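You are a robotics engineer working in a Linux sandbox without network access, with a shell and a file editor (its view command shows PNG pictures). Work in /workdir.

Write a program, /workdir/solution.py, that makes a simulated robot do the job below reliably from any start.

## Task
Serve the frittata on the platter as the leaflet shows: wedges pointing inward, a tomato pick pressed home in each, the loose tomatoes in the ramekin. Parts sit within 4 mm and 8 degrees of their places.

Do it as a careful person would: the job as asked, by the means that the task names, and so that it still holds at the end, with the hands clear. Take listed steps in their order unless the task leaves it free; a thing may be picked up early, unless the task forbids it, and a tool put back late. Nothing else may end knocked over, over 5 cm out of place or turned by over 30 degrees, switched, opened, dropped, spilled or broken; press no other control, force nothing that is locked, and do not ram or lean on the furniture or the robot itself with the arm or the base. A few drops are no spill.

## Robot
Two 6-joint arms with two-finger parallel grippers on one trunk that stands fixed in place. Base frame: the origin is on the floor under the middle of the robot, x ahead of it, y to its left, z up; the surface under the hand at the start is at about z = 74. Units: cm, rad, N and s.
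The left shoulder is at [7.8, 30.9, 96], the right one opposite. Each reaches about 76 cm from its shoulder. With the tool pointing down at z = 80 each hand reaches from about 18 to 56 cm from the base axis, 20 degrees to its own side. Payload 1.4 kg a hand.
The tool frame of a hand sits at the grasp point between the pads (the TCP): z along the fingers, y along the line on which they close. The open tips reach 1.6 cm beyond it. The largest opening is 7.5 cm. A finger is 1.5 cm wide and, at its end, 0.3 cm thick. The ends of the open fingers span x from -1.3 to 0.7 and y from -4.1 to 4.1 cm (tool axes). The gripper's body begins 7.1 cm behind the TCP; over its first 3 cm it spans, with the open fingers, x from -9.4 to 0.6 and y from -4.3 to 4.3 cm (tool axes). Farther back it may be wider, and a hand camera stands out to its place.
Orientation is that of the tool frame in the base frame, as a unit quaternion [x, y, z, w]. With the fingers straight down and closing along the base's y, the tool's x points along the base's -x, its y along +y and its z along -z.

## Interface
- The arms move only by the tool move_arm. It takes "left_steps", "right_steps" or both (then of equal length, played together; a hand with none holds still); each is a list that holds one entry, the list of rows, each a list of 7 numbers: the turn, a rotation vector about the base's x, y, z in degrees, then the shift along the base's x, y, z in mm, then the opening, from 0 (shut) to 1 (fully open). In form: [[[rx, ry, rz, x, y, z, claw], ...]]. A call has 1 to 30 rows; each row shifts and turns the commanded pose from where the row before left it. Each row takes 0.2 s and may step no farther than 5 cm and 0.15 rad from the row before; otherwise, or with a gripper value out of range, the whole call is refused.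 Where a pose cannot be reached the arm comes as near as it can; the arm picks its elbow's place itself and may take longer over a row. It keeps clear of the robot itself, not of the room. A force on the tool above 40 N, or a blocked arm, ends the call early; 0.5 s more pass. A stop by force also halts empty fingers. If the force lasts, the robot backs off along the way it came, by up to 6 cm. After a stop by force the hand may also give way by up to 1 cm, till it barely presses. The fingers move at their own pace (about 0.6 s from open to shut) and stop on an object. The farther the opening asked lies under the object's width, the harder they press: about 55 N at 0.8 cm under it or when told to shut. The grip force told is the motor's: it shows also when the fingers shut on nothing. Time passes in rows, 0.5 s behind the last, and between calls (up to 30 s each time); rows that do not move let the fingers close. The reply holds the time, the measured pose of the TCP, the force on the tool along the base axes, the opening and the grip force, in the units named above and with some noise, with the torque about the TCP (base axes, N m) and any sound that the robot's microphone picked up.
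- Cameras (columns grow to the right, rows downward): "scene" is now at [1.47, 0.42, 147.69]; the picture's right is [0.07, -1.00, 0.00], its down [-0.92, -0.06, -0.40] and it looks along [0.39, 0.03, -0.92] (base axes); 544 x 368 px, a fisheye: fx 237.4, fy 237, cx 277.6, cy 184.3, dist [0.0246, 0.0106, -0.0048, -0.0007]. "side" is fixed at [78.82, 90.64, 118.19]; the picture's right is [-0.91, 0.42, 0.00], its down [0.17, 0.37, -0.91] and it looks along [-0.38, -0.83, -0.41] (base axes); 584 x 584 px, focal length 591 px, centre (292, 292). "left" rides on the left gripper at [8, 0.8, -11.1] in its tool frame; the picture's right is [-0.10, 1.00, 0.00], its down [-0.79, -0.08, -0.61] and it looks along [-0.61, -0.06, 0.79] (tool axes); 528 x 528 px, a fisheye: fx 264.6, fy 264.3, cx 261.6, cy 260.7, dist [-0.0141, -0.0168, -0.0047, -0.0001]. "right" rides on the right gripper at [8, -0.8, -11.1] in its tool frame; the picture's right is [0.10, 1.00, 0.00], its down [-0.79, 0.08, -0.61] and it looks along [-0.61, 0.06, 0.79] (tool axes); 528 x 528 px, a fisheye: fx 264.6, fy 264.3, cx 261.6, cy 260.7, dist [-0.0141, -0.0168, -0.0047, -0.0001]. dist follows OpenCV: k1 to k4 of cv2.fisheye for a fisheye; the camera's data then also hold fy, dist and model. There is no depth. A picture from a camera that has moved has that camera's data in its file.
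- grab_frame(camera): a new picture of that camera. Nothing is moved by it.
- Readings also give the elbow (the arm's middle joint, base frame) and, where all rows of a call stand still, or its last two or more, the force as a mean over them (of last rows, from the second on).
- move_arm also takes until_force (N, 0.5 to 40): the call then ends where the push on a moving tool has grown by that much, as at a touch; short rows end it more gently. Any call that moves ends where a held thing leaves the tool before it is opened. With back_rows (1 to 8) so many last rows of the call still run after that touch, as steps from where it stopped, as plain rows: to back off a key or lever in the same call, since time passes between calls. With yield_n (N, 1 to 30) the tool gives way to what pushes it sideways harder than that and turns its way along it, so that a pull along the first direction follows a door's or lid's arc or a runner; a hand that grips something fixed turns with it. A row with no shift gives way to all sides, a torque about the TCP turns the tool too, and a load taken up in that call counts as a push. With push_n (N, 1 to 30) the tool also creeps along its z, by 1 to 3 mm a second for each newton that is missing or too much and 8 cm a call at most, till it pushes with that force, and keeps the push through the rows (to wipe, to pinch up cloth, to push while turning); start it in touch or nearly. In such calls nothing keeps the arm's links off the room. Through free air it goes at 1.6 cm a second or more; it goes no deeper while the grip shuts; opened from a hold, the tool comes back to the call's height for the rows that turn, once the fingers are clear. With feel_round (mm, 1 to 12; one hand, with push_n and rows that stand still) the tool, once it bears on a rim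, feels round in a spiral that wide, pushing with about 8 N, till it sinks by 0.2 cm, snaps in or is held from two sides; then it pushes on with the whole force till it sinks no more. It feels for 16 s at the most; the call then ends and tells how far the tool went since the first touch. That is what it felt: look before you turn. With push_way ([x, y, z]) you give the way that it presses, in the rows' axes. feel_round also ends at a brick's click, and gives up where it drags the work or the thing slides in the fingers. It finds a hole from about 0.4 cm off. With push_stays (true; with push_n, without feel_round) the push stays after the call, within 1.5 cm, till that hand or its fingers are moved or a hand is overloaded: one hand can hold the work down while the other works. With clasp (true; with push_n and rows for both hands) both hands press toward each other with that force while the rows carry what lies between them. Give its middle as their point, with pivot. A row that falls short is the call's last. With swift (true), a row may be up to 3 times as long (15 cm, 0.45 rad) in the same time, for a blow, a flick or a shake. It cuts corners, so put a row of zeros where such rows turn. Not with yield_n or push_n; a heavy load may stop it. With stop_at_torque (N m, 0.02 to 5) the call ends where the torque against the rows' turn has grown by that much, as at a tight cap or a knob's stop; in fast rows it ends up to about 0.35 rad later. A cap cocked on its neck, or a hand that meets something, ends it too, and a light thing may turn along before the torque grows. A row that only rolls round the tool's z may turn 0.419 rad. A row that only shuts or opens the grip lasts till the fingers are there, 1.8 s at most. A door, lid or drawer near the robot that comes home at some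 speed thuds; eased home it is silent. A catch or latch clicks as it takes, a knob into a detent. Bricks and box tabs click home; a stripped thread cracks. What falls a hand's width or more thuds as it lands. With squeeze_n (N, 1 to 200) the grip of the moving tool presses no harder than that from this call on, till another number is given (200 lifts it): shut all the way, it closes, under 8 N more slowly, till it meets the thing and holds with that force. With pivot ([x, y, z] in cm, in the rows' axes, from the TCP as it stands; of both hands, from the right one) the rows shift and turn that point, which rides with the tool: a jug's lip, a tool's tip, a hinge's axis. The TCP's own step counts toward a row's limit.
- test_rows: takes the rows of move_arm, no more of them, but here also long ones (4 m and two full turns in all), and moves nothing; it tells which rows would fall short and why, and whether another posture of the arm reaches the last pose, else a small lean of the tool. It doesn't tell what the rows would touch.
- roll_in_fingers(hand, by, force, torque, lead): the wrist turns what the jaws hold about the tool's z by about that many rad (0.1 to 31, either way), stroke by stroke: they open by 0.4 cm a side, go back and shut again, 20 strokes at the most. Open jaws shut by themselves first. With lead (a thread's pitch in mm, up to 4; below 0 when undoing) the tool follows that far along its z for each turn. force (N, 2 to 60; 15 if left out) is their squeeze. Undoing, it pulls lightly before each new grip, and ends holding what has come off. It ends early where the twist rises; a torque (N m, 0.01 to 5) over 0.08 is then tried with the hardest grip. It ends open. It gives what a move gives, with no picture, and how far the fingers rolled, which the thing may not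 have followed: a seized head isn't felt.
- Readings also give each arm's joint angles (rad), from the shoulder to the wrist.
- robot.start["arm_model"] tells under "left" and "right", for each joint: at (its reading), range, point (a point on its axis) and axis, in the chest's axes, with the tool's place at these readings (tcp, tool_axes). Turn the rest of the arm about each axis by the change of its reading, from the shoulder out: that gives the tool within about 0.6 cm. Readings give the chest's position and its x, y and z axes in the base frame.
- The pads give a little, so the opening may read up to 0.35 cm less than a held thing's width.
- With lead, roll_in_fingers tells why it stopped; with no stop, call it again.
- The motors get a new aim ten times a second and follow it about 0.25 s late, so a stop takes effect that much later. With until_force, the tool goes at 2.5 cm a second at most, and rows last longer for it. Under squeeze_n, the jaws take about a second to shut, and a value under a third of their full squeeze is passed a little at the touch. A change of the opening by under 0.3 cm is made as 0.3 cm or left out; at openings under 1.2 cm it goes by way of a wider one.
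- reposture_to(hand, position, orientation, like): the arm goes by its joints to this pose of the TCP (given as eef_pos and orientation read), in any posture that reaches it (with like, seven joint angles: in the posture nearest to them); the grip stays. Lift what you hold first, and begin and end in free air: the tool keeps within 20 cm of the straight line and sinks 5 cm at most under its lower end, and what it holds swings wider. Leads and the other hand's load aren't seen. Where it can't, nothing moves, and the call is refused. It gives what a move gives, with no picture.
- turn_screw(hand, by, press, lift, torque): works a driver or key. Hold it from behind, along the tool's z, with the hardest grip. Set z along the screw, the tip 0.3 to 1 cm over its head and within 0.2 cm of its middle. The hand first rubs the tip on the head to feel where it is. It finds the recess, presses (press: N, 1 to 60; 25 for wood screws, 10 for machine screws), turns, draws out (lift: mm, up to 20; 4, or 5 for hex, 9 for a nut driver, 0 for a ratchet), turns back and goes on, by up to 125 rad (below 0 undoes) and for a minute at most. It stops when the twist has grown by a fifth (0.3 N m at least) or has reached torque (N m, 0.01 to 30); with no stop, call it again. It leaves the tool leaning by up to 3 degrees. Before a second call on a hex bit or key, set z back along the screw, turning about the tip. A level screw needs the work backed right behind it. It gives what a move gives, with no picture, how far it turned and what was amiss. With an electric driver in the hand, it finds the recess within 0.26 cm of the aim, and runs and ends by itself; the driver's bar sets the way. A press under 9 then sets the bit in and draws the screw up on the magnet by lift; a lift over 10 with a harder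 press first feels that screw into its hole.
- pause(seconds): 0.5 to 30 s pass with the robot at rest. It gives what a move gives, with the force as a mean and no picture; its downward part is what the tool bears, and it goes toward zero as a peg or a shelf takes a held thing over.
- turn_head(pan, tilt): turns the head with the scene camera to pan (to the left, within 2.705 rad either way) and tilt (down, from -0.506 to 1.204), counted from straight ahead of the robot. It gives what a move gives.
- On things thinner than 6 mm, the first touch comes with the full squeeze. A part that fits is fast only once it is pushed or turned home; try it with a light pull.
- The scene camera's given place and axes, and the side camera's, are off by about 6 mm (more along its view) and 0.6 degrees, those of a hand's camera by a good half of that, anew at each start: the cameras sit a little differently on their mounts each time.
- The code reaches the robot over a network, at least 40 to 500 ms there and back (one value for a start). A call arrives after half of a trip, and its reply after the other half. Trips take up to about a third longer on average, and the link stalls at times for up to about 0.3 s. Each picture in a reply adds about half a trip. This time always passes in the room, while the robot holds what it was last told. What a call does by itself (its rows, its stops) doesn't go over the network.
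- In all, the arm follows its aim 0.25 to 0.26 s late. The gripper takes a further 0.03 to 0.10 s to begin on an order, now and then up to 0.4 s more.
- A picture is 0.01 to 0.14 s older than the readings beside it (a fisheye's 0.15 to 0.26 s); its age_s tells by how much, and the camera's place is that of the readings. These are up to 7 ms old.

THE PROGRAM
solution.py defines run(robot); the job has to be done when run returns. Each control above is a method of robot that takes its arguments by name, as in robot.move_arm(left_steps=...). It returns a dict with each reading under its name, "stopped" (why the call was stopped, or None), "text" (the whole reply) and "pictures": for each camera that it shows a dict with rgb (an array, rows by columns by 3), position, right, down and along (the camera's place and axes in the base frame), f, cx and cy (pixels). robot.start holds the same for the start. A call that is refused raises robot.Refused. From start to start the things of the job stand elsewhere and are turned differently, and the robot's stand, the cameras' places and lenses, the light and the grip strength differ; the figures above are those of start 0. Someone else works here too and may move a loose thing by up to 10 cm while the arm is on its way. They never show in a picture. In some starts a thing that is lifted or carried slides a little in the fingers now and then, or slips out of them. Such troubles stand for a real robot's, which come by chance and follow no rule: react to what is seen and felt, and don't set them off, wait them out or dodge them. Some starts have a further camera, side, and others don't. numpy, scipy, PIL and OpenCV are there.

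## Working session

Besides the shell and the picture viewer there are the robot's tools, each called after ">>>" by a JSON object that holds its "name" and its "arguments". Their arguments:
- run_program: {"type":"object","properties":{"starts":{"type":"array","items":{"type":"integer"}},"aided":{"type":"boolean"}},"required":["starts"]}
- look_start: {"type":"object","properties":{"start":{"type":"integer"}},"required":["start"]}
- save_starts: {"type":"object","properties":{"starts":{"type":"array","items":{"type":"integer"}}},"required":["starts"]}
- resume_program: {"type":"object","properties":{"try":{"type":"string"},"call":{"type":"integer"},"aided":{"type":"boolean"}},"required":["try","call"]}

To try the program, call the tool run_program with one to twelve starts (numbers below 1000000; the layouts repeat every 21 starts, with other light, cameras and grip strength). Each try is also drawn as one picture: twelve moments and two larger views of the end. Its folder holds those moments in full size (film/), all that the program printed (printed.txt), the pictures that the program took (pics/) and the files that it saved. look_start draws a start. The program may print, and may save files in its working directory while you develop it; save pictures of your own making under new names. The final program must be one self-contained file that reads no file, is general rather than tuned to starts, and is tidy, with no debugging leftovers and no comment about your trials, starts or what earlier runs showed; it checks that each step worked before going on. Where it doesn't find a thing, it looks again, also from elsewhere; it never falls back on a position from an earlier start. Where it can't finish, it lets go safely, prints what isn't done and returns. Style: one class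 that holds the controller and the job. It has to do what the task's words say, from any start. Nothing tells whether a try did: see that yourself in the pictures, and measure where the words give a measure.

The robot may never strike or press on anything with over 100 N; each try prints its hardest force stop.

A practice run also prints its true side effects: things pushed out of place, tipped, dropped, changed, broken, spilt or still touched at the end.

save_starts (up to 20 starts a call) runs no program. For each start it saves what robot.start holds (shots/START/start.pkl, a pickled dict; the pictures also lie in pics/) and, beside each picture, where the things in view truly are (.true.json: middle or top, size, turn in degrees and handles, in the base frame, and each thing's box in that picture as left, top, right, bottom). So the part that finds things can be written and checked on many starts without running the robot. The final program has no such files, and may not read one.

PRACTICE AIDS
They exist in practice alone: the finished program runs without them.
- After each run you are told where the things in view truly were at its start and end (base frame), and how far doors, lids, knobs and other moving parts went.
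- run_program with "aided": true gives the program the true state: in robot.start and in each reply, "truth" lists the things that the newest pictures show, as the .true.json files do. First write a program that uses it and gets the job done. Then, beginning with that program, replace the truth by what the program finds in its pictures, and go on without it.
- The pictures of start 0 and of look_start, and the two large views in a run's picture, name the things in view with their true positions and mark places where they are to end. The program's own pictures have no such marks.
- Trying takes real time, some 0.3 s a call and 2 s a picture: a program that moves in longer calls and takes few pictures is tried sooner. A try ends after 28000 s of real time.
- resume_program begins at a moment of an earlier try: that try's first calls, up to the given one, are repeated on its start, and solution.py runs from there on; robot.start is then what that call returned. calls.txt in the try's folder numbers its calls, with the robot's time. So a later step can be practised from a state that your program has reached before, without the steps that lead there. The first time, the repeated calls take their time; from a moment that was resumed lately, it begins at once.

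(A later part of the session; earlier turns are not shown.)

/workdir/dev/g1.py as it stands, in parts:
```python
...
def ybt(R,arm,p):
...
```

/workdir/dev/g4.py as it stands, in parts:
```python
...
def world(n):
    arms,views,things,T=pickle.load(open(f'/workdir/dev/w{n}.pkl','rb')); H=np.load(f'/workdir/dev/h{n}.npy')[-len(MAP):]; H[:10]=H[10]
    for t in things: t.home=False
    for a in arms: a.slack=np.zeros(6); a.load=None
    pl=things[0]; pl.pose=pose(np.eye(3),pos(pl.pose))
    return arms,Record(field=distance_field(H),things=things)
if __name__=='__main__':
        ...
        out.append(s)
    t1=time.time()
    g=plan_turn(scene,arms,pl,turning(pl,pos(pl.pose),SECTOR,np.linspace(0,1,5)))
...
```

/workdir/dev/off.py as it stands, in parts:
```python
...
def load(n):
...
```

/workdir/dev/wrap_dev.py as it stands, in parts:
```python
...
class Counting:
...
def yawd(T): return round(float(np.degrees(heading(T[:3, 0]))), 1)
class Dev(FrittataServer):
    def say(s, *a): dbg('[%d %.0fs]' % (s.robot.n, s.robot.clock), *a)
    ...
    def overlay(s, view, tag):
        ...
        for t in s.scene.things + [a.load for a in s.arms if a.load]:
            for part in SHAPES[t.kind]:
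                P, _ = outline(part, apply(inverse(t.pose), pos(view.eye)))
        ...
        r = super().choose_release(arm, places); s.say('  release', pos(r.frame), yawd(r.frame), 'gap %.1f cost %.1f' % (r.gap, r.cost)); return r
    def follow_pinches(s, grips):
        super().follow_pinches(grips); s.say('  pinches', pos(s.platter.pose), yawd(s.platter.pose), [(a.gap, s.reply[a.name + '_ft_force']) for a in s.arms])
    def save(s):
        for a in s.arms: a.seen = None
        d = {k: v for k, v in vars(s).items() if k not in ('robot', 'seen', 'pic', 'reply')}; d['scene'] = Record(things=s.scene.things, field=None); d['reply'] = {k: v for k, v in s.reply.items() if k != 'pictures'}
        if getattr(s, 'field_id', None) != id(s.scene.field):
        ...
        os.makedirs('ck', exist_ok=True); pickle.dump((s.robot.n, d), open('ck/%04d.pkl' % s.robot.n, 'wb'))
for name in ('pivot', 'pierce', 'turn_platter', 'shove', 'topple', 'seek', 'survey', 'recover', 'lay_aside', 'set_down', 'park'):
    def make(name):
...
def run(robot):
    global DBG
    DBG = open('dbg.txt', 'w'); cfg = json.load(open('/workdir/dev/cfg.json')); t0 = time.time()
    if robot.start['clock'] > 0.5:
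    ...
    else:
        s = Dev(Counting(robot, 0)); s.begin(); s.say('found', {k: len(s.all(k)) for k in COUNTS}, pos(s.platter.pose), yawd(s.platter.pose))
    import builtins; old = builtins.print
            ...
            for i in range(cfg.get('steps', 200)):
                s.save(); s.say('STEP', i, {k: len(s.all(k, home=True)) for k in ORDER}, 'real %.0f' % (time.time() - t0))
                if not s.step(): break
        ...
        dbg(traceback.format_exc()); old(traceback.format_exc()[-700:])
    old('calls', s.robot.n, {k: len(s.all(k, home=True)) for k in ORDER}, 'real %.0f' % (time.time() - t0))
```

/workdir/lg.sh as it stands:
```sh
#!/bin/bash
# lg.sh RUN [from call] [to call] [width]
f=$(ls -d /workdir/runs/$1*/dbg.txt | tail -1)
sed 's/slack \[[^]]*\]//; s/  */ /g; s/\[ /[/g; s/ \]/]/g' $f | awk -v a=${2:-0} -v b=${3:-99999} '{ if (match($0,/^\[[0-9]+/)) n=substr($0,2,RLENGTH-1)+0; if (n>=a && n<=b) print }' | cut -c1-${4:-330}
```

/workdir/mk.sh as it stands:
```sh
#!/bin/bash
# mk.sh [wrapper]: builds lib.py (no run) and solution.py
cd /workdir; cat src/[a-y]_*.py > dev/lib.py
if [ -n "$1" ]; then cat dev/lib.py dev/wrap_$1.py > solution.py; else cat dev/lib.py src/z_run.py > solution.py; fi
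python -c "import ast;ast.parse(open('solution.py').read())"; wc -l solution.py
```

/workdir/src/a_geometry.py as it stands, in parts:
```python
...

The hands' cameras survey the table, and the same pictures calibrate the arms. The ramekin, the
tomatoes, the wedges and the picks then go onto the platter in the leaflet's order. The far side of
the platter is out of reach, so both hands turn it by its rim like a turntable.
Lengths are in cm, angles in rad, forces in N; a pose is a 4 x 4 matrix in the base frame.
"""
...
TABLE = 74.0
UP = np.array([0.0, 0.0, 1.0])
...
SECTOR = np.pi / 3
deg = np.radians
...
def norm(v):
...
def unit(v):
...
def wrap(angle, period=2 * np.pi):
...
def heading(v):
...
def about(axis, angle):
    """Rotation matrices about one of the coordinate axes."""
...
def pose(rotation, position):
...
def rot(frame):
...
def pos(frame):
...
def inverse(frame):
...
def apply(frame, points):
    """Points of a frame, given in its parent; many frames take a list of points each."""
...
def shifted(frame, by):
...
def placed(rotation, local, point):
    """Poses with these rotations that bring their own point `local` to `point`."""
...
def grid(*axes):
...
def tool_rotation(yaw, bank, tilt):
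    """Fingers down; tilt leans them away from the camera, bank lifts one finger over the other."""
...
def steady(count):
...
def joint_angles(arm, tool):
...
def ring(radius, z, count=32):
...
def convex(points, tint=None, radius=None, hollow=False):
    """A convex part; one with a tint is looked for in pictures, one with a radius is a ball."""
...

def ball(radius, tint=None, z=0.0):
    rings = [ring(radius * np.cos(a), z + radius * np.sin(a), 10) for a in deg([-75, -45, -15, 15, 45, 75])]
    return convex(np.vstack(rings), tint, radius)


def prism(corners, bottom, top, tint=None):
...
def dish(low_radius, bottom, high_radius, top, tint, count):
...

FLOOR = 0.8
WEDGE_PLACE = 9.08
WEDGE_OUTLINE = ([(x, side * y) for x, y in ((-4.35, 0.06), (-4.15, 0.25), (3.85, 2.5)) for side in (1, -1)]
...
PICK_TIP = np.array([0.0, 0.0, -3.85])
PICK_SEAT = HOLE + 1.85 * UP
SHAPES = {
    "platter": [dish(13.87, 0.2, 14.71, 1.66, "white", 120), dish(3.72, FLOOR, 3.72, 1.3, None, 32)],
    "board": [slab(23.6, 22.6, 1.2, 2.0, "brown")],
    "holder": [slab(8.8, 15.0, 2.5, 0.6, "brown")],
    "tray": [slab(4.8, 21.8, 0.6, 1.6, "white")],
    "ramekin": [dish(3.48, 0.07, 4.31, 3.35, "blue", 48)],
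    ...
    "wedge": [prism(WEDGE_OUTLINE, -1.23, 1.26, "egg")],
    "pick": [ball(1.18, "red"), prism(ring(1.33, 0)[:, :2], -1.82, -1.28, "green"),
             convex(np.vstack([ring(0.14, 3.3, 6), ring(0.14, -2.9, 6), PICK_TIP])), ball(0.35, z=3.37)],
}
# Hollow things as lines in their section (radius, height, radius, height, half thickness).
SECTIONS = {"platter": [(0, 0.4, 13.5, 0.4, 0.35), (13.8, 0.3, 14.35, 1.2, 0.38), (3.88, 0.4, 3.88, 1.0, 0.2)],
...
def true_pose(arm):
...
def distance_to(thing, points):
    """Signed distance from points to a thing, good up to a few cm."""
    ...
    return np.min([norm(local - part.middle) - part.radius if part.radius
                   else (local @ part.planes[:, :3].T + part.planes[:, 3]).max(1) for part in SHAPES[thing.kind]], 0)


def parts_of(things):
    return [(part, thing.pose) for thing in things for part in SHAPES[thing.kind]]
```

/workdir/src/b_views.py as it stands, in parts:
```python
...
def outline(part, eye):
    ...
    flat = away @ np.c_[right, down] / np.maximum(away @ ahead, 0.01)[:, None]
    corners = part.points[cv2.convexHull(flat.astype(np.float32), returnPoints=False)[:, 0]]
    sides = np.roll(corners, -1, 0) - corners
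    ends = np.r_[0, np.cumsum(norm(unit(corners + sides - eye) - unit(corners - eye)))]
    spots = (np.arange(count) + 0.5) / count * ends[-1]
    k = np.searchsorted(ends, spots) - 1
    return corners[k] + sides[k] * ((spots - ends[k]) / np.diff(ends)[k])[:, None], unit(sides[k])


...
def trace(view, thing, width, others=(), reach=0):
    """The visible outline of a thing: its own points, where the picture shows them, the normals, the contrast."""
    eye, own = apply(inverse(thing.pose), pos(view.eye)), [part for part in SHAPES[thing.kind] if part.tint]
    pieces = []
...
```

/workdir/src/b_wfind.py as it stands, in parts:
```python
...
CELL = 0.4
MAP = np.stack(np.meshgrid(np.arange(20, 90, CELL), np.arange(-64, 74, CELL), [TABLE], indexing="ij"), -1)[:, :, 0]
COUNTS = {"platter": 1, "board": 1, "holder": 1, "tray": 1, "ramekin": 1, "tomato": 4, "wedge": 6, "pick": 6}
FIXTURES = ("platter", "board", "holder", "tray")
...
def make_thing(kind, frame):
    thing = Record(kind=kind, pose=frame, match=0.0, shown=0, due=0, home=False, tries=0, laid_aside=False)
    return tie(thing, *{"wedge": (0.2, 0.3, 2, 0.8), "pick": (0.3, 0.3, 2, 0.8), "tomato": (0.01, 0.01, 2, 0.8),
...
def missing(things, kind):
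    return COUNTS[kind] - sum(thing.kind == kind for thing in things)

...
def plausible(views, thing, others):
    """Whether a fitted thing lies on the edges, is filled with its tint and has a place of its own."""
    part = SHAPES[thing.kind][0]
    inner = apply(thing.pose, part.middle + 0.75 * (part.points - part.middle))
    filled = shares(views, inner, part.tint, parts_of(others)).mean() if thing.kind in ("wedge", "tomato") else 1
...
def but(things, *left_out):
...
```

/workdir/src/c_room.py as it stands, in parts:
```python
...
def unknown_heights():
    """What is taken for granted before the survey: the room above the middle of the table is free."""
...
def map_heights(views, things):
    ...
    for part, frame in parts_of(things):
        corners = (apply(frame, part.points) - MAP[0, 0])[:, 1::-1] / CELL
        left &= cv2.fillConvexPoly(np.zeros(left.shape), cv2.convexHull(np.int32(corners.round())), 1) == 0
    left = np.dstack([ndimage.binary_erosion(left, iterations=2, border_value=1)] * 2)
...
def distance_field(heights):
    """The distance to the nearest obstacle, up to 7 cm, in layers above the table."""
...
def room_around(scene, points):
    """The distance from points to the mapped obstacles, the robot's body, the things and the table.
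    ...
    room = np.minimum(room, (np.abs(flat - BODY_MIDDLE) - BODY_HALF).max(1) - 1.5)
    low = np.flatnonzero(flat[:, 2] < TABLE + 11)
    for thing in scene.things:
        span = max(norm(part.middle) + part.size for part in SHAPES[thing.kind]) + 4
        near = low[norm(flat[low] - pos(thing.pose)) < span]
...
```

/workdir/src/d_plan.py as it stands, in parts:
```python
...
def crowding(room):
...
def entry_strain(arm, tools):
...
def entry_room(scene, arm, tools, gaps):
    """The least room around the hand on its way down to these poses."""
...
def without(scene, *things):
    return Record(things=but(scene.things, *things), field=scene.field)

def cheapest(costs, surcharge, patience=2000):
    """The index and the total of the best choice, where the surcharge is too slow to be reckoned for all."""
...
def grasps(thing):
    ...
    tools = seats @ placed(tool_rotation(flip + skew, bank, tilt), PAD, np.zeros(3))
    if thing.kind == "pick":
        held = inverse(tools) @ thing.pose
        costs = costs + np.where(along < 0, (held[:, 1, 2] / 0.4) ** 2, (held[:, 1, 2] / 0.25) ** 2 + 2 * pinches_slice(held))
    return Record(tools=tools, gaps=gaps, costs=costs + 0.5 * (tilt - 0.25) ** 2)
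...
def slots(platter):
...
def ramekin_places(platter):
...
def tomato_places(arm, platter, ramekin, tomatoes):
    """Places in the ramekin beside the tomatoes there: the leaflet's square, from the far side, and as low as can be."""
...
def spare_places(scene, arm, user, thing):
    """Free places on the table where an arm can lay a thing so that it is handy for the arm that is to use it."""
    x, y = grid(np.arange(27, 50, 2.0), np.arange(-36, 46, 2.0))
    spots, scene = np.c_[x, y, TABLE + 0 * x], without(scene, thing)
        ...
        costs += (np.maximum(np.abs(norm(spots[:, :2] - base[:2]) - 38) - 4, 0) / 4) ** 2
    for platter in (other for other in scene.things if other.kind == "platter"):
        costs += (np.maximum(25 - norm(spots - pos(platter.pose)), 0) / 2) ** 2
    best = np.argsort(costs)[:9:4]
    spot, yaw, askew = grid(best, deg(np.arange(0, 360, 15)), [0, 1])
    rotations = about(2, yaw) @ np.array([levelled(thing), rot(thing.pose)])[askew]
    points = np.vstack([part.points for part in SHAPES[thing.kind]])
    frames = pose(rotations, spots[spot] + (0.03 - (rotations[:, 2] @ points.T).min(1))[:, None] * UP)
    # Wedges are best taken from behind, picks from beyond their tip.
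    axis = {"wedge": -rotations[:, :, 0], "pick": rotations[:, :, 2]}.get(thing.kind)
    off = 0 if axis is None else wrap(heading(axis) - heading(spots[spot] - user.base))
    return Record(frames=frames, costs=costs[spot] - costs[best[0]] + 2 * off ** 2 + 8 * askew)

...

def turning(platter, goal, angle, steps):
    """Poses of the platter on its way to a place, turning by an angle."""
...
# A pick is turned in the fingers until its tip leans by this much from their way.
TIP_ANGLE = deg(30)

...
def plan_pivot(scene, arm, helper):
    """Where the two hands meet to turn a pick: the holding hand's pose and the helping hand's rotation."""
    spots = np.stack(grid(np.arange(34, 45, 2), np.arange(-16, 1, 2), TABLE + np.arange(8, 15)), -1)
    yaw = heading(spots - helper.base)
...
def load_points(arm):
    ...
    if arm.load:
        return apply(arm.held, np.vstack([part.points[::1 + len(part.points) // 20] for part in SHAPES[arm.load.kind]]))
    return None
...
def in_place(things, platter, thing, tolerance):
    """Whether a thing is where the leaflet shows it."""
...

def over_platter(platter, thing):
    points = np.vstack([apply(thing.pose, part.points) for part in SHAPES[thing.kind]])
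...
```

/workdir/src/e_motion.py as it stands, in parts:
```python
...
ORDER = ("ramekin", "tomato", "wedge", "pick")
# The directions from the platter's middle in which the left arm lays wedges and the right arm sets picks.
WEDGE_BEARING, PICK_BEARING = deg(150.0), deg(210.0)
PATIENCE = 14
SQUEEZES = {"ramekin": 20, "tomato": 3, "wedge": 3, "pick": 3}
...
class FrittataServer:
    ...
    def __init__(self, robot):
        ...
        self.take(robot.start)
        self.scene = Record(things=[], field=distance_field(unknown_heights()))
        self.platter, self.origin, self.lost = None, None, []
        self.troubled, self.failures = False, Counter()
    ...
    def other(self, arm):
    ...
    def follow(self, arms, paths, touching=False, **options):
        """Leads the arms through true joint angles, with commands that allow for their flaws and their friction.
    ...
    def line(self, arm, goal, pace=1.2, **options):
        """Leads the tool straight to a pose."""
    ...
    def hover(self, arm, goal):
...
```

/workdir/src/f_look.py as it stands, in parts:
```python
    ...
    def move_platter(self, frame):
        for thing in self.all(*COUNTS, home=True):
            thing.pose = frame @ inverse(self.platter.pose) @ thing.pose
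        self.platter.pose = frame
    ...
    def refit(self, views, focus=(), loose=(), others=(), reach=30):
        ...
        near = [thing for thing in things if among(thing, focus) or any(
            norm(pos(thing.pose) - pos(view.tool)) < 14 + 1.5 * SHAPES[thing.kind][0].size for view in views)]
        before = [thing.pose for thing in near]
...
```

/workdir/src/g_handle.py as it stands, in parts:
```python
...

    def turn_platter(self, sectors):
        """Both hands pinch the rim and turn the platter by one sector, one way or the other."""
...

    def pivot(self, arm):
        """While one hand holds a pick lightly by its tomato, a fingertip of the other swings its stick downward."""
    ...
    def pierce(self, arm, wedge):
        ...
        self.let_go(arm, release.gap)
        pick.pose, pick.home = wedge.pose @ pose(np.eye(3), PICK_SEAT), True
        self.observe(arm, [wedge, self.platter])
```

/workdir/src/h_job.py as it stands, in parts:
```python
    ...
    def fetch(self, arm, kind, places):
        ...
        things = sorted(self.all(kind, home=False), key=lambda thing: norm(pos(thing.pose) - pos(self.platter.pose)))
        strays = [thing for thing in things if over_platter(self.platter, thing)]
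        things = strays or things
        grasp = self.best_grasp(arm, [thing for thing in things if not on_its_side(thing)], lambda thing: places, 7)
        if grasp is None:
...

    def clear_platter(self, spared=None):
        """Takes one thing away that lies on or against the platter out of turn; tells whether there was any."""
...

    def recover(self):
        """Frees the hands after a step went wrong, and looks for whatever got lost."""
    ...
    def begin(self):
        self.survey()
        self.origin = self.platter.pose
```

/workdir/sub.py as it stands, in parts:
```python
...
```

```bash
cd /workdir; python - <<'E'
from sub import sub
import re
def cut(p,a,b,new=''):
    p='/workdir/'+p; s=open(p).read(); i=s.index(a); j=s.index(b,i) if b else len(s); open(p,'w').write(s[:i]+new+s[j:])
sub('src/a_geometry.py',
"""The hands' cameras survey the table, and the same pictures calibrate the arms. The ramekin, the
tomatoes, the wedges and the picks then go onto the platter in the leaflet's order. The far side of
the platter is out of reach, so both hands turn it by its rim like a turntable.
""","""The hands' cameras survey the table, and the same pictures calibrate the arms. The far side of the
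platter is out of reach, so a hand draws it nearer first. The ramekin, the tomatoes, the wedges and
the picks then go onto it in the leaflet's order, and at the end it is eased back to its place.
""",
"""def ball(radius, tint=None, z=0.0):
    rings = [ring(radius * np.cos(a), z + radius * np.sin(a), 10) for a in deg([-75, -45, -15, 15, 45, 75])]
    return convex(np.vstack(rings), tint, radius)
""","""def ball(radius, tint=None, at=0.0):
    rings = [ring(radius * np.cos(a), radius * np.sin(a), 10) for a in deg([-75, -45, -15, 15, 45, 75])]
    return convex(at + np.vstack(rings), tint, radius)
""",
"""FLOOR = 0.8
""","""def pick_parts(at):
    \"\"\"A tomato, the green slice under it, the stick and its knob.\"\"\"
    return [ball(1.18, "red", at), convex(at + np.vstack([ring(1.33, -1.82), ring(1.33, -1.28)]), "green"),
            convex(at + np.vstack([ring(0.14, 3.3, 6), ring(0.14, -2.9, 6), PICK_TIP])), ball(0.35, None, at + 3.37 * UP)]


RIM = 14.71
FLOOR = 0.8
""",
"""dish(13.87, 0.2, 14.71, 1.66""","""dish(13.87, 0.2, RIM, 1.66""",
"""    "pick": [ball(1.18, "red"), prism(ring(1.33, 0)[:, :2], -1.82, -1.28, "green"),
             convex(np.vstack([ring(0.14, 3.3, 6), ring(0.14, -2.9, 6), PICK_TIP])), ball(0.35, z=3.37)],
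}
""","""    "pick": pick_parts(0.0),
}
PIERCED_WEDGE = SHAPES["wedge"] + pick_parts(PICK_SEAT)
""",
"for part in SHAPES[thing.kind]], 0)","for part in thing.parts], 0)",
"""for thing in things for part in SHAPES[thing.kind]]
""","""for thing in things for part in thing.parts]


def corners(thing):
    return np.vstack([part.points for part in thing.parts])


def pierced(thing):
    return thing.parts is PIERCED_WEDGE
""")
sub('src/b_views.py',"for part in SHAPES[thing.kind] if part.tint","for part in thing.parts if part.tint")
sub('src/b_wfind.py',"Record(kind=kind, pose=frame,","Record(kind=kind, parts=SHAPES[kind], pose=frame,",
"    return COUNTS[kind] - sum(thing.kind == kind for thing in things)",
"    return COUNTS[kind] - sum(thing.kind == kind or (kind == \"pick\" and pierced(thing)) for thing in things)",
"    part = SHAPES[thing.kind][0]\n    inner","    part = thing.parts[0]\n    inner")
sub('src/c_room.py',"for part in SHAPES[thing.kind]) + 4","for part in thing.parts) + 4",
"""        corners = (apply(frame, part.points) - MAP[0, 0])[:, 1::-1] / CELL
        left &= cv2.fillConvexPoly(np.zeros(left.shape), cv2.convexHull(np.int32(corners.round())), 1) == 0""",
"""        spots = (apply(frame, part.points) - MAP[0, 0])[:, 1::-1] / CELL
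        left &= cv2.fillConvexPoly(np.zeros(left.shape), cv2.convexHull(np.int32(spots.round())), 1) == 0""",
"flat[:, 2] < TABLE + 11","flat[:, 2] < TABLE + 13")
sub('src/b_views.py',"""    corners = part.points[cv2.convexHull(flat.astype(np.float32), returnPoints=False)[:, 0]]
    sides = np.roll(corners, -1, 0) - corners
    ends = np.r_[0, np.cumsum(norm(unit(corners + sides - eye) - unit(corners - eye)))]""",
"""    hull = part.points[cv2.convexHull(flat.astype(np.float32), returnPoints=False)[:, 0]]
    sides = np.roll(hull, -1, 0) - hull
    ends = np.r_[0, np.cumsum(norm(unit(hull + sides - eye) - unit(hull - eye)))]""",
"return corners[k] + sides[k]","return hull[k] + sides[k]")
sub('src/f_look.py',"1.5 * SHAPES[thing.kind][0].size","1.5 * thing.parts[0].size")
sub('src/d_plan.py',"for part in SHAPES[arm.load.kind]]","for part in arm.load.parts]",
"    points = np.vstack([part.points for part in SHAPES[thing.kind]])\n    frames = pose(rotations, spots[spot] + (0.03 - (rotations[:, 2] @ points.T).min(1))[:, None] * UP)",
"    frames = pose(rotations, spots[spot] + (0.03 - (rotations[:, 2] @ corners(thing).T).min(1))[:, None] * UP)",
"return Record(things=but(scene.things, *things), field=scene.field)","return Record(things=but(scene.things, *things), field=scene.field, lane=scene.lane)",
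"""    for platter in (other for other in scene.things if other.kind == "platter"):
        costs += (np.maximum(25 - norm(spots - pos(platter.pose)), 0) / 2) ** 2
""","""    costs += np.interp(norm(spots[:, None] - scene.lane).min(1) - RIM, [6, 6.5, 8, 10], [200, 4, 1, 0])
""",
"x, y = grid(np.arange(27, 50, 2.0), np.arange(-36, 46, 2.0))","x, y = grid(np.arange(27, 56, 2.0), np.arange(-44, 50, 2.0))",
"""    # Wedges are best taken from behind, picks from beyond their tip.
    axis = {"wedge": -rotations[:, :, 0], "pick": rotations[:, :, 2]}.get(thing.kind)
    off = 0 if axis is None else wrap(heading(axis) - heading(spots[spot] - user.base))
""","""    # A wedge that lies crosswise can be taken from either end; a pick is best taken from beyond its tip.
    outward = heading(spots[spot] - user.base)
    off = {"wedge": wrap(heading(rotations[:, :, 1]) - outward, np.pi), "pick": wrap(heading(rotations[:, :, 2]) - outward)}.get(thing.kind, 0)
""",
"TIP_ANGLE = deg(30)","TIP_ANGLE = deg(48)",
"TABLE + np.arange(8, 15))","TABLE + np.arange(10, 20))")
cut('src/d_plan.py','def turning(','PEG = ','''def workplace(scene, arms, platter):
    """The place nearest to the platter's own at which both arms reach all over it."""
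    shifts = np.stack(grid(np.arange(-16, 0.1, 0.5), np.arange(-4, 4.1, 0.5), [0]), -1)
    spots = pos(platter.pose) + shifts
    fixed = without(scene, platter, *(thing for thing in scene.things if thing.kind not in FIXTURES))
    room = room_around(fixed, spots[:, None] + ring(RIM, 1, 48)).min(1)
    costs = 8 * np.maximum(1.5 - room, 0) ** 2 + 0.1 * norm(shifts) + np.maximum(44 - spots[:, 0], 0) ** 2
    for arm in arms:
        costs += 0.2 * np.maximum(norm(spots[:, :2] - arm.base[:2]) - 51.5, 0) ** 2
    return spots[costs.argmin()]


def plan_slide(scene, arm, platter, way):
    """Where shut fingertips go down to draw the platter by the inside of its near rim, or to push it by the outside."""
    draws, ahead = way[0] < 0, unit(way)
    yaw, tilt, aside = grid(deg(np.arange(-120, 121, 15)), deg([-15, 0, 15, 30]), [-1.6, -0.8, 0.8, 1.6] if draws else [0])
    tips = pos(platter.pose) + (12.3 * ahead + 1.05 * UP if draws else 0.5 * UP - 16.5 * ahead) + np.outer(aside, np.cross(UP, ahead))
    starts = placed(tool_rotation(yaw, 0 * yaw, tilt), [0.25, 0, 1.6], tips)
    touches, ends = shifted(starts, 1.2 * ahead), shifted(starts, 1.2 * ahead + way)
    costs = entry_strain(arm, starts) + entry_strain(arm, ends) + 0.5 * tilt ** 2 + 0.1 * aside ** 2
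    riders = [thing for thing in scene.things if rides(platter, thing)]
    best, cost = cheapest(costs, lambda k: crowding(entry_room(scene, arm, starts[k], 0.0))
                          + crowding(entry_room(without(scene, platter), arm, touches[k], 0.0) - 0.5)
                          + crowding(entry_room(without(scene, platter, *riders), arm, ends[k], 0.0)))
    return None if best is None else Record(arm=arm, start=starts[best], end=ends[best], cost=cost)


''')
cut('src/d_plan.py','def over_platter(',None,'''def rides(platter, thing):
    return thing is not platter and norm(apply(inverse(platter.pose) @ thing.pose, corners(thing))[:, :2]).max() < RIM


def in_the_way(thing, lane, margin):
    """Whether a thing lies where the platter would be at one of these places."""
    return norm((apply(thing.pose, corners(thing))[:, None] - lane)[..., :2]).min() < RIM + margin
''')
sub('src/e_motion.py',"""# The directions from the platter's middle in which the left arm lays wedges and the right arm sets picks.
WEDGE_BEARING, PICK_BEARING = deg(150.0), deg(210.0)
""","","Record(things=[], field=distance_field(unknown_heights()))","Record(things=[], field=distance_field(unknown_heights()), lane=None)",
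"self.platter, self.origin, self.lost = None, None, []","self.platter, self.lost = None, []")
sub('src/f_look.py',"""        for thing in self.all(*COUNTS, home=True):
            thing.pose""","""        for thing in [thing for thing in self.scene.things if rides(self.platter, thing)]:
            thing.pose""")
cut('src/g_handle.py','    def turn_platter(','    def pivot(','''    def slide_platter(self, goal):
        """Moves the platter a stretch toward a place; a filled one so slowly that nothing on it shifts."""
        way = (goal - pos(self.platter.pose)) * [1, 1, 0]
        way /= np.ceil(norm(way) / 7)
        slides = [slide for slide in (plan_slide(self.scene, arm, self.platter, way) for arm in self.arms) if slide]
        if not slides:
            raise RuntimeError("the platter's rim cannot be reached")
        slide, planned = min(slides, key=lambda slide: slide.cost), pos(self.platter.pose)
        arm, slide.arm.claw = slide.arm, 0.0
        self.hover(arm, slide.start)
        self.observe(arm, [self.platter], [self.platter])
        if norm(pos(self.platter.pose) - planned) > 1:
            raise RuntimeError("the platter has shifted")
        self.descend(arm, shifted(slide.start, pos(self.platter.pose) - planned))
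        start, stroke = true_pose(arm), pos(slide.end) - pos(slide.start)
        steps = steady(int(norm(stroke) / (0.03 if self.all("wedge", home=True) else 0.25)))
        try:
            self.follow([arm], [joint_angles(arm, shifted(start, np.outer(steps, stroke)))], touching=True)
        finally:
            self.move_platter(shifted(self.platter.pose, max((pos(true_pose(arm)) - pos(start)) @ unit(way) - 1.2, 0) * unit(way)))
            self.line(arm, shifted(true_pose(arm), 0.15 * UP - 0.8 * unit(way)), touching=True)
            self.rise(arm)
            self.observe(arm, [self.platter], [self.platter])

''')
cut('src/h_job.py','    def clear_platter(','    def recover(','''    def clear(self, things):
        """Lays one of these things aside; tells whether there was any."""
        for thing in things:
            if thing.tries < 4:
                thing.tries += 1
                self.make_handy(self.left if thing.kind == "wedge" else self.right, [thing])
                return True
        return False

    def bring_platter(self, goal, tolerance):
        """Takes one step toward having the platter at a place; tells whether that was needed."""
        if norm(goal - pos(self.platter.pose)) < tolerance:
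            return False
        lane = np.linspace(pos(self.platter.pose), goal, 12)
        if not self.clear(thing for thing in self.all(*ORDER) if in_the_way(thing, lane, 1.2) and not rides(self.platter, thing)):
            self.slide_platter(goal)
        return True

    def strays(self, *kinds):
        """The things of these kinds that lie on or against the platter, but not in their place."""
        return [thing for thing in self.all(*kinds, home=False) if in_the_way(thing, pos(self.platter.pose), 0.3)]

    def serve(self, kind):
        if not self.bring_platter(self.scene.lane[-1], 1.5) and not self.clear(self.strays(*ORDER[ORDER.index(kind) + 1:])):
            getattr(self, "serve_" + kind)()

    def serve_ramekin(self):
        if self.fetch(self.right, "ramekin", ramekin_places(self.platter)):
            self.set_down(self.right, lambda: ramekin_places(self.platter), [self.platter])

    def serve_tomato(self):
        ramekin = self.all("ramekin", home=True)[0]
        if self.fetch(self.right, "tomato", None):
            self.set_down(self.right, lambda: tomato_places(self.right, self.platter, ramekin, self.all("tomato")), [ramekin])

    def serve_wedge(self):
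        """Fills the slot in which a wedge lies amiss, or else the farthest empty one."""
        spots, strays = pos(slots(self.platter)), self.strays("wedge")[:1]
        costs = norm(spots - pos(strays[0].pose)) if strays else -norm(spots - self.left.base)
        for wedge in but(self.all("wedge"), *strays):
            costs[distance_to(wedge, spots) < 2.2] = np.inf

        def places():
            return Record(frames=slots(self.platter)[[costs.argmin()]], costs=np.zeros(1))

        if np.isinf(costs.min()):
            self.make_handy(self.left, strays)
        elif self.fetch(self.left, "wedge", places()):
            self.set_down(self.left, places, [self.platter])

    def bare_wedges(self):
        return [wedge for wedge in self.all("wedge", home=True) if not pierced(wedge)]

    def serve_pick(self):
        arm = self.right
        wedge = max(self.bare_wedges(), key=lambda wedge: norm(pos(wedge.pose) - arm.base))
        if self.fetch(arm, "pick", None):
            self.pivot(arm)
            self.pierce(arm, wedge)

    def next_step(self):
        """The name of the first thing that is still to be done and has not failed too often, and the method for it."""
        for kind in ORDER:
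            for thing in self.all(kind, home=False):
                thing.home = in_place(self.scene.things, self.platter, thing, 0.2 + 0.04 * thing.tries)
        ready = {"ramekin": True, "tomato": self.all("ramekin", home=True), "wedge": True, "pick": self.bare_wedges()}
        for kind in ORDER:
            if self.all(kind, home=False) and ready[kind] and self.failures[kind] < PATIENCE:
                return kind, lambda: self.serve(kind)
        if norm(self.scene.lane[0] - pos(self.platter.pose)) > 3.8 and self.failures["platter"] < PATIENCE:
            return "platter", lambda: self.bring_platter(self.scene.lane[2], 0)
        return None, None

''')
sub('src/h_job.py',"""        strays = [thing for thing in things if over_platter(self.platter, thing)]
        things = strays or things
""","""        things = self.strays(kind)[:1] or things
""","        self.origin = self.platter.pose\n","        self.scene.lane = np.linspace(pos(self.platter.pose), workplace(self.scene, self.arms, self.platter), 12)\n")
sub('src/d_plan.py',"""    if thing.kind == "pick":
        return any(norm(apply(other.pose, PICK_SEAT) - pos(thing.pose)) < 0.5 for other in served if other.kind == "wedge") and thing.pose[2, 2] > 0.9
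""","""    if thing.kind == "pick":
        return False
""")
sub('src/g_handle.py',"""        pick.pose, pick.home = wedge.pose @ pose(np.eye(3), PICK_SEAT), True
        self.observe(arm, [wedge, self.platter])""","""        self.scene.things, wedge.parts = but(self.scene.things, pick), PIERCED_WEDGE
        self.observe(arm, [wedge, self.platter], [wedge], 12)
        wedge.home = False""")
sub('dev/wrap_dev.py',"for part in SHAPES[t.kind]:","for part in t.parts:",
"""    def follow_pinches(s, grips):
        super().follow_pinches(grips); s.say('  pinches', pos(s.platter.pose), yawd(s.platter.pose), [(a.gap, s.reply[a.name + '_ft_force']) for a in s.arms])
""","""    def tr(s, tag=''):
        s.robot.grab_frame(camera='scene'); T = s.robot.truth; p = [u for u in T if 'platter' in u['name']][0]; a = np.radians(p['yaw'] + 90); out = []
        for u in T:
            d = np.array(u['centre']) - p['centre']
            if 'wedge' in u['name'] and norm(d[:2]) < 13:
                k = int(np.floor((heading(d) - a) / SECTOR)) % 6; mid = (k + .5) * SECTOR + a; out.append((k, *((d @ about(2, mid))[:2] - [9.08, 0]).round(1).tolist(), round(np.degrees(wrap(np.radians(u['yaw']) - mid)))))
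        s.say('TR', tag, p['centre'], p['yaw'], sorted(out))
""","Record(things=s.scene.things, field=None)","Record(things=s.scene.things, field=None, lane=s.scene.lane)","'turn_platter'","'slide_platter'",
"s.say('STEP', i, {k: len(s.all(k, home=True)) for k in ORDER},","s.say('STEP', i, {k: len(s.all(k, home=True)) for k in ORDER}, sum(map(pierced, s.scene.things)),",
"old('calls', s.robot.n, {k: len(s.all(k, home=True)) for k in ORDER},","old('calls', s.robot.n, [len(s.all(k, home=True)) for k in ORDER[:3]], sum(map(pierced, s.scene.things)),",
"s = Dev(Counting(robot, 0)); s.begin(); s.say('found', {k: len(s.all(k)) for k in COUNTS}, pos(s.platter.pose), yawd(s.platter.pose))",
"s = Dev(Counting(robot, 0)); s.begin(); s.say('found', {k: len(s.all(k)) for k in COUNTS}, pos(s.platter.pose), yawd(s.platter.pose), s.scene.lane[-1])")
sub('src/a_geometry.py',"    return thing.parts is PIERCED_WEDGE","    return len(thing.parts) == len(PIERCED_WEDGE)")
E
cat > dev/s7.py <<'E'
s.save(); s.failures['tomato']=s.failures['pick']=PATIENCE
for i in range(40):
    n=len(s.all('wedge')); s.say('STEP',i)
    if not s.step() or sum(s.failures.values())>2*PATIENCE+5: break
    if s.strays('wedge') or s.all('wedge',home=True): s.tr()
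E
echo '{"script":"/workdir/dev/s7.py"}' > dev/cfg.json; ./mk.sh dev
cd dev; python - <<'E'
import re
s=open('g4.py').read()
s=s.replace("    for t in things: t.home=False","    for t in things: t.home=False; t.parts=SHAPES[t.kind]").replace("return arms,Record(field=distance_field(H),things=things)","sc=Record(field=distance_field(H),things=things,lane=None); sc.lane=np.linspace(pos(pl.pose),workplace(sc,arms,pl),12); return arms,sc")
s=s[:s.index("    t1=time.time()")]+"    print(n,' '.join(out),flush=True)\n"
open('g4.py','w').write(s)
E
python - <<'E'
from g4 import *
for n in range(20):
    arms,sc=world(n); pl=sc.things[0]; w=sc.lane[-1]; z=[t for t in sc.things if t.kind not in FIXTURES and in_the_way(t,sc.lane,1.2) and not rides(pl,t)]
    s2=without(sc,*z); way=(w-sc.lane[0])/2
    print(n,sc.lane[0][:2].round(1),w[:2].round(1),''.join(t.kind[0] for t in z),[(round(p.cost,1),ybt(rot(p.start),a,pos(p.start))) if p else None for a in arms for p in [plan_slide(s2,a,pl,way)]],end=' ')
    pl.pose=pose(np.eye(3),w); s2.things+=[make_thing('wedge',f) for f in slots(pl)]
    for t in s2.things[-6:]: t.parts=PIERCED_WEDGE
    print([(round(p.cost,1),ybt(rot(p.start),a,pos(p.start))) if p else None for a in arms for p in [plan_slide(s2,a,pl,-way)]])
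E
```

```text
2058 solution.py
0 [56.6  0.6] [48.1  0.1] tp [(np.float64(1.6), [99, 0, 0]), (np.float64(1.6), [-97, 0, 0])] [(np.float64(0.4), [-69, 0, 0]), (np.float64(0.4), [41, 0, 0])]
1 [56.6 -3.9] [47.1 -1.9] t [(np.float64(1.6), [98, 0, 0]), (np.float64(1.6), [-96, 0, 0])] [(np.float64(0.3), [-71, 0, 0]), (np.float64(0.3), [68, 0, 0])]
2 [56.5 -8.9] [44.  -7.4] wtp [(np.float64(2.6), [-2, 0, 15]), (np.float64(1.6), [-91, 0, 0])] [(np.float64(0.3), [-46, 0, 0]), (np.float64(0.2), [41, 0, 0])]
3 [56.4 -9.2] [43.9 -8.2] wtp [(np.float64(2.6), [-1, 0, 15]), (np.float64(1.6), [29, 0, 0])] [(np.float64(0.4), [-45, 0, 0]), (np.float64(0.3), [58, 0, 0])]
4 [56.7 -8.3] [43.7 -6.8] p [(np.float64(2.7), [-47, 0, 30]), (np.float64(1.6), [-91, 0, 0])] [(np.float64(0.3), [-46, 0, 0]), (np.float64(0.3), [55, 0, 0])]
5 [56.5  1.1] [48.   0.1] pp [(np.float64(1.6), [99, 0, 0]), (np.float64(1.6), [-97, 0, 0])] [(np.float64(0.3), [-69, 0, 0]), (np.float64(0.3), [42, 0, 0])]
6 [56.7 -3.9] [46.2 -2.4] ttw [(np.float64(1.6), [99, 0, 0]), (np.float64(1.6), [70, 0, 0])] [(np.float64(0.3), [-68, 0, 0]), (np.float64(0.3), [38, 0, 0])]
7 [56.8  2.4] [47.8  0.4] wp [(np.float64(1.6), [97, 0, 0]), (np.float64(1.6), [-96, 0, 0])] [(np.float64(0.4), [-67, 0, 0]), (np.float64(0.4), [58, 0, 0])]
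8 [56.6  1.3] [48.1  0.3] p [(np.float64(1.6), [99, 0, 0]), (np.float64(1.6), [-82, 0, 0])] [(np.float64(0.3), [-69, 0, 0]), (np.float64(0.3), [57, 0, 0])]
9 [57.5  2.4] [48.   0.4] wt [(np.float64(1.6), [97, 0, 0]), (np.float64(1.6), [-96, 0, 0])] [(np.float64(0.2), [-68, 0, 0]), (np.float64(0.2), [58, 0, 0])]
10 [56.7  0.7] [48.2  0.2] pww [(np.float64(1.7), [98, 0, 0]), (np.float64(1.6), [-97, 0, 0])] [(np.float64(0.2), [-70, 0, 0]), (np.float64(0.2), [71, 0, 0])]
11 [56.5  6.2] [44.   5.7] ww [(np.float64(1.6), [78, 0, 0]), (np.float64(1.9), [-102, 0, 0])] [(np.float64(0.2), [-55, 0, 0]), (np.float64(0.2), [46, 0, 0])]
12 [56.6 -4.2] [48.1 -0.2] wp [(np.float64(1.6), [95, 0, 0]), (np.float64(1.6), [-98, 0, 0])] [(np.float64(1.9), [86, 0, 30]), (np.float64(1.5), [66, 0, -15])]
13 [56.5  1.1] [48.   0.1] pp [(np.float64(1.6), [99, 0, 0]), (np.float64(1.6), [-97, 0, 0])] [(np.float64(0.3), [-68, 0, 0]), (np.float64(0.3), [57, 0, 0])]
14 [56.6 -3.9] [46.6 -2.4]  [(np.float64(1.6), [99, 0, 0]), (np.float64(1.6), [-95, 0, 0])] [(np.float64(0.3), [-54, 0, 0]), (np.float64(0.3), [39, 0, 0])]
15 [56.6  1. ] [48.1 -0. ] wttp [(np.float64(1.6), [99, 0, 0]), (np.float64(1.6), [-96, 0, 0])] [(np.float64(0.3), [-54, 0, 0]), (np.float64(0.3), [42, 0, 0])]
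16 [56.5 -3.7] [45.5 -3.7] w [(np.float64(1.8), [100, 0, 0]), (np.float64(1.6), [56, 0, 0])] [(np.float64(0.2), [-64, 0, 0]), (np.float64(0.2), [56, 0, 0])]
17 [56.6  0.8] [48.1 -0.2] tp [(np.float64(1.6), [99, 0, 0]), (np.float64(1.6), [-96, 0, 0])] [(np.float64(0.2), [-68, 0, 0]), (np.float64(0.2), [72, 0, 0])]
18 [56.6  1.3] [48.1  0.3] p [(np.float64(1.6), [98, 0, 0]), (np.float64(1.6), [-82, 0, 0])] [(np.float64(0.2), [-39, 0, 0]), (np.float64(0.2), [57, 0, 0])]
19 [56.6  6.6] [44.1  6.1] wpp [(np.float64(1.6), [-87, 0, 0]), (np.float64(1.8), [-102, 0, 0])] [(np.float64(0.1), [-56, 0, 0]), (np.float64(0.1), [46, 0, 0])]
```

```bash
cd /workdir; python - <<'E'
from sub import sub
sub('src/d_plan.py',"np.arange(-4, 4.1, 0.5), [0]","np.arange(-2, 2.1, 0.5), [0]")
sub('src/h_job.py',"""    def bring_platter(self, goal, tolerance):
        \"\"\"Takes one step toward having the platter at a place; tells whether that was needed.\"\"\"
        if norm(goal - pos(self.platter.pose)) < tolerance:
            return False
        lane""","""    def bring_platter(self, goal):
        \"\"\"Takes one step toward having the platter at a place.\"\"\"
        lane""","""            self.slide_platter(goal)
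        return True
""","""            self.slide_platter(goal)
""","""        if not self.bring_platter(self.scene.lane[-1], 1.5) and not self.clear(self.strays(*ORDER[ORDER.index(kind) + 1:])):
""","""        if abs(self.platter.pose[0, 3] - self.scene.lane[-1, 0]) > 2:
            self.bring_platter(self.scene.lane[-1])
        elif not self.clear(self.strays(*ORDER[ORDER.index(kind) + 1:])):
""","self.bring_platter(self.scene.lane[2], 0)","self.bring_platter(self.scene.lane[2])")
E
./mk.sh dev
```

```text
2057 solution.py
```

>>> {"name": "run_program", "arguments": {"starts": [2,8], "aided": true}}

```text
start 2: the program ran to its end; ended at 1245 s after 413 calls; force stops 0; side effects: none; picture: runs/026_start2/film.png
truly, at the start (base frame, cm): serving platter middle [56.5, -9.0, 74.8], turned -90.0 degrees; salad ramekin middle [72.1, -37.5, 75.7], turned 57.0 degrees; salad tomato middle [38.9, -13.2, 75.2], turned -94.0 degrees; salad tomato middle [34.1, -28.8, 75.2], turned -178.0 degrees; salad tomato middle [63.5, -49.9, 75.2], turned 36.0 degrees; salad tomato middle [33.1, -34.7, 75.2], turned -100.0 degrees; frittata wedge middle [34.8, 4.1, 75.3], turned -66.0 degrees; frittata wedge middle [70.5, 20.3, 75.3], turned -116.0 degrees; frittata wedge middle [37.9, 18.9, 75.3], turned 81.0 degrees; frittata wedge middle [48.8, 20.1, 76.5], turned 90.0 degrees; frittata wedge middle [59.8, 13.7, 76.5], turned 155.0 degrees; frittata wedge middle [58.0, 37.5, 75.3], turned 154.0 degrees; tomato pick middle [47.6, -40.4, 75.2], turned -85.0 degrees; tomato pick middle [66.9, -27.8, 75.2], turned -75.0 degrees; tomato pick middle [30.7, -48.4, 75.2], turned -165.0 degrees; tomato pick middle [39.2, -26.3, 75.2], turned 79.0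 degrees
truly, at the end (base frame, cm): serving platter middle [56.5, -9.0, 74.8], turned -90.0 degrees; salad ramekin middle [72.1, -37.5, 75.7], turned 57.0 degrees; salad tomato middle [29.1, 10.0, 75.2], turned -64.0 degrees; salad tomato middle [34.1, -28.8, 75.2], turned -178.0 degrees; salad tomato middle [63.5, -49.9, 75.2], turned 36.0 degrees; salad tomato middle [33.1, -34.7, 75.2], turned -100.0 degrees; frittata wedge middle [33.0, 47.5, 75.3], turned -51.0 degrees; frittata wedge middle [70.5, 20.3, 75.3], turned -116.0 degrees; frittata wedge middle [37.9, 18.9, 75.3], turned 81.0 degrees; frittata wedge middle [48.8, 20.1, 76.5], turned 90.0 degrees; frittata wedge middle [59.8, 13.7, 76.5], turned 155.0 degrees; frittata wedge middle [58.0, 37.5, 75.3], turned 154.0 degrees; tomato pick middle [47.6, -40.4, 75.2], turned -85.0 degrees; tomato pick middle [66.9, -27.8, 75.2], turned -75.0 degrees; tomato pick middle [30.7, -48.4, 75.2], turned -165.0 degrees; tomato pick middle [27.3, -40.1, 75.2], turned -9.0 degrees
trying again: the platter is not where it was
trying again: the platter is not where it was
trying again: the platter is not where it was
trying again: the platter is not where it was
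trying again: the platter is not where it was
trying again: the platter is not where it was
calls 413 [0, 0, 0] 0 real 913

start 8: the program ran to its end; ended at 1453 s after 510 calls; force stops 0; side effects: none; picture: runs/026_start8/film.png
truly, at the start (base frame, cm): serving platter middle [56.5, 1.0, 74.8], turned -90.0 degrees; salad ramekin middle [64.9, -22.4, 75.7], turned -86.0 degrees; salad tomato middle [39.2, -34.0, 75.2], turned 94.0 degrees; salad tomato middle [39.2, -44.2, 75.2], turned 157.0 degrees; salad tomato middle [67.8, -33.1, 75.2], turned -81.0 degrees; salad tomato middle [51.1, -45.5, 75.2], turned 84.0 degrees; frittata wedge middle [48.0, 38.1, 76.5], turned 9.0 degrees; frittata wedge middle [49.3, 30.2, 76.5], turned 9.0 degrees; frittata wedge middle [36.4, 25.4, 75.3], turned 8.0 degrees; frittata wedge middle [61.9, 45.6, 75.7], turned -172.0 degrees; frittata wedge middle [66.2, 37.0, 76.5], turned -152.0 degrees; frittata wedge middle [64.1, 25.8, 76.5], turned -44.0 degrees; tomato pick middle [47.6, -26.8, 75.2], turned -47.0 degrees; tomato pick middle [54.7, -38.4, 75.2], turned -2.0 degrees; tomato pick middle [32.6, -36.8, 75.2], turned -25.0 degrees; tomato pick middle [31.4, -5.6, 75.2], turned -14.0 degrees
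truly, at the end (base frame, cm): serving platter middle [56.5, 1.0, 74.8], turned -90.0 degrees; salad ramekin middle [64.9, -22.4, 75.7], turned -86.0 degrees; salad tomato middle [39.2, -34.0, 75.2], turned 94.0 degrees; salad tomato middle [39.2, -44.2, 75.2], turned 157.0 degrees; salad tomato middle [51.1, -45.5, 75.2], turned 84.0 degrees; frittata wedge middle [48.0, 38.1, 76.5], turned 9.0 degrees; frittata wedge middle [49.3, 30.2, 76.5], turned 9.0 degrees; frittata wedge middle [36.4, 25.4, 75.3], turned 8.0 degrees; frittata wedge middle [61.9, 45.6, 75.7], turned -172.0 degrees; frittata wedge middle [66.2, 37.0, 76.5], turned -152.0 degrees; frittata wedge middle [64.1, 25.8, 76.5], turned -44.0 degrees; tomato pick middle [47.6, -26.8, 75.2], turned -47.0 degrees; tomato pick middle [54.7, -38.4, 75.2], turned -2.0 degrees; tomato pick middle [32.6, -36.8, 75.2], turned -25.0 degrees; tomato pick middle [27.1, 7.7, 75.2], turned 61.0 degrees; tomato pick middle [39.0, -20.2, 75.2], turned -158.0 degrees
trying again: the platter is not where it was
trying again: the platter is not where it was
calls 510 [0, 0, 0] 0 real 1026
```

```bash
cd /workdir; ./lg.sh 026_start8 48 140 300 | grep -v "release\|STEP" | head -70; ./lg.sh 026_start2 | grep -A14 "SLIDE" | head -40 | cut -c1-250
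```

```text
[48 123s] found {'platter': 1, 'board': 1, 'holder': 1, 'tray': 1, 'ramekin': 1, 'tomato': 4, 'wedge': 6, 'pick': 6} [56.6 1.3 74.02] -0.1 [48.1 0.3 74.02]
[48 123s] TAKE right pick [31.44 -5.25 75.21] gap 4.0 cost 1.7 ybt [-15. 0. -15.] at [-0. 0. 0.]
[50 153s] obs r | pick [31.35 -5.21 75.19] 150.3 d[-7.56 3.06 2.63 -0.09 0.04 -0.02] m0.97/63 true [31.4, -5.6, 75.2] -14.0/105
[51 156s] settle r 1 [-0.03 0.03 -0.08]
[52 159s] settle r 1 [0.03 0.04 -0.06]
[54 162s] fingers 0.0 [(2.24, 6.4)]
[55 162s] obs r | pick [31.35 -5.17 75.18] 102.3 d[23.49 -6.73 -6.42 -0. 0.05 -0.] m0.96/48 true [31.4, -5.5, 75.2] -15.0/104
[56 165s] LAY_ASIDE
[56 165s] SET_DOWN
[58 170s] obs r | HELD [-0.04 0.03 1.17] d[-0.2 -0.43 0.89 -0.06 -0. 0.09] m0.98/48 b91 true [26.9, 7.4, 79.5] 60.0/94
[61 179s] settle r 2 [0.11 0.12 0.03]
[62 181s] settle r 0 [0. -0.08 -0.13]
[63 182s] fingers 4.0 [(4.04, 0.0)]
[65 185s] obs r | pick [27.21 8.31 75.19] 173.0 d[-8.09 3.9 0.92 0.22 0.22 -0.09] m0.95/61 true [27.1, 7.7, 75.2] 61.0/102
[65 185s] SLIDE_PLATTER
[67 192s] obs r | platter [56.64 1.21 74.] -0.2 d[-0.06 -0.11 -0.11 0.04 -0.09 -0.02] m1.00/66 true [56.5, 1.0, 74.8] -90.0/0
[69 198s] settle r 2 [-0. -0.06 -0.14]
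[71 203s] settle r 2 [0.07 -0.02 0.1]
[75 214s] obs r | platter [56.66 1.2 74.] -0.5 d[0.04 -0.02 -0.22 4.08 0.47 0.01] m1.00/74 true [56.5, 1.0, 74.8] -90.0/0
[75 214s] SLIDE_PLATTER
[78 226s] obs r | platter [56.43 1.39 74.01] -0.3 d[0.03 -0.06 0.14 -0.23 0.19 0.01] m0.95/92 true [56.5, 1.0, 74.8] -90.0/0
[79 229s] settle r 1 [-0.06 0.02 -0.11]
[80 231s] settle r 1 [-0.07 -0.01 -0.17]
[84 243s] obs r | platter [56.4 1.39 74.] -0.2 d[-0.02 0.03 0.12 4.27 0.45 -0.01] m0.90/77 true [56.5, 1.0, 74.8] -90.0/0
[84 243s] SLIDE_PLATTER
[87 254s] obs r | platter [56.6 1.27 73.99] -0.2 d[-0.07 0.06 0.03 0.21 -0.12 -0.01] m1.00/65 true [56.5, 1.0, 74.8] -90.0/0
[88 257s] settle r 1 [0.12 -0.09 -0.07]
[90 262s] settle r 2 [-0.01 0.04 0.04]
[94 273s] obs r | platter [56.66 1.25 74.] 14.6 d[0.07 -0.03 14.7 4.01 0.5 0.01] m1.00/73 true [56.5, 1.0, 74.8] -90.0/0
[94 273s] SLIDE_PLATTER
[97 285s] obs r | platter [56.45 1.37 74.01] 16.9 d[0.02 -0.06 2.25 -0.21 0.12 0.] m0.93/92 true [56.5, 1.0, 74.8] -90.0/0
[98 288s] settle r 1 [-0.04 -0.03 -0.01]
[99 291s] settle r 1 [0.03 0.08 0.06]
[103 302s] obs r | platter [52.24 0.9 74.01] 16.9 d[0. 0. 0. 0. 0. 0.] m0.04/83 true [56.5, 1.0, 74.8] -90.0/0
[103 302s] PRINT trying again: the platter is not where it was
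[103 302s] RECOVER
[103 302s] SEEK
[103 302s] SURVEY
[103 302s] PARK
[104 305s] PARK
[106 300s] SLIDE_PLATTER
[108 307s] obs r | platter [56.46 -8.82 74.] -0.1 d[-0.13 -0.12 -0.17 -0.09 0.01 -0.] m1.00/91 true [56.5, -9.0, 74.8] -90.0/0
[109 311s] settle r 1 [0.02 0.02 -0.03]
[110 314s] settle r 1 [0.01 0.05 0.06]
[115 328s] obs r | platter [50.34 -8.09 74.] -0.1 d[0. 0. 0. 0. 0. 0.] m0.01/88 true [56.5, -9.0, 74.8] -90.0/0
[115 328s] PRINT trying again: the platter is not where it was
[115 328s] STEP 4
[115 328s] RECOVER
[115 328s] SEEK
[115 328s] SURVEY
[115 328s] PARK
[117 336s] PARK
[165 468s] SLIDE_PLATTER
[168 493s] obs r | platter [56.55 -8.92 74.] -0.1 d[-0.13 -0.08 -0.2 -0.01 -0.09 -0.01] m1.00/68 true [56.5, -9.0, 74.8] -90.0/0
[169 496s] settle r 1 [0.01 0.15 0.06]
[170 499s] settle r 1 [0.04 0.09 0.09]
[175 513s] obs r | platter [50.45 -8.19 74.] -0.1 d[0. 0. 0. 0. 0. 0.] m0.03/71 true [56.5, -9.0, 74.8] -90.0/0
[175 513s] PRINT trying again: the platter is not where it was
[175 513s] STEP 5
[175 513s] RECOVER
[175 513s] SEEK
[175 513s] SURVEY
[175 513s] PARK
[176 516s] PARK
[225 652s] SLIDE_PLATTER
[228 676s] obs r | platter [56.52 -8.89 74.] -0.1 d[-0.12 -0.09 -0.2 -0.06 -0.07 -0.01] m1.00/69 true [56.5, -9.0, 74.8] -90.0/0
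[229 680s] settle r 1 [-0.05 0.1 -0.06]
[230 683s] settle r 1 [0.03 0.09 0.1]
[235 697s] obs r | platter [50.49 -8.18 74.] -0.1 d[0. 0. 0. 0. 0. 0.] m0.03/71 true [56.5, -9.0, 74.8] -90.0/0
[235 697s] PRINT trying again: the platter is not where it was
[235 697s] STEP 6
[235 697s] RECOVER
[235 697s] SEEK
[235 697s] SURVEY
[235 697s] PARK
[236 700s] PARK
[285 835s] SLIDE_PLATTER
[288 860s] obs r | platter [56.53 -8.91 74.] -0.1 d[-0.14 -0.06 -0.16 -0.05 -0.08 -0.01] m1.00/69 true [56.5, -9.0, 74.8] -90.0/0
[289 863s] settle r 1 [0. 0.08 0.07]
[290 866s] settle r 1 [0.01 0.08 0.06]
```

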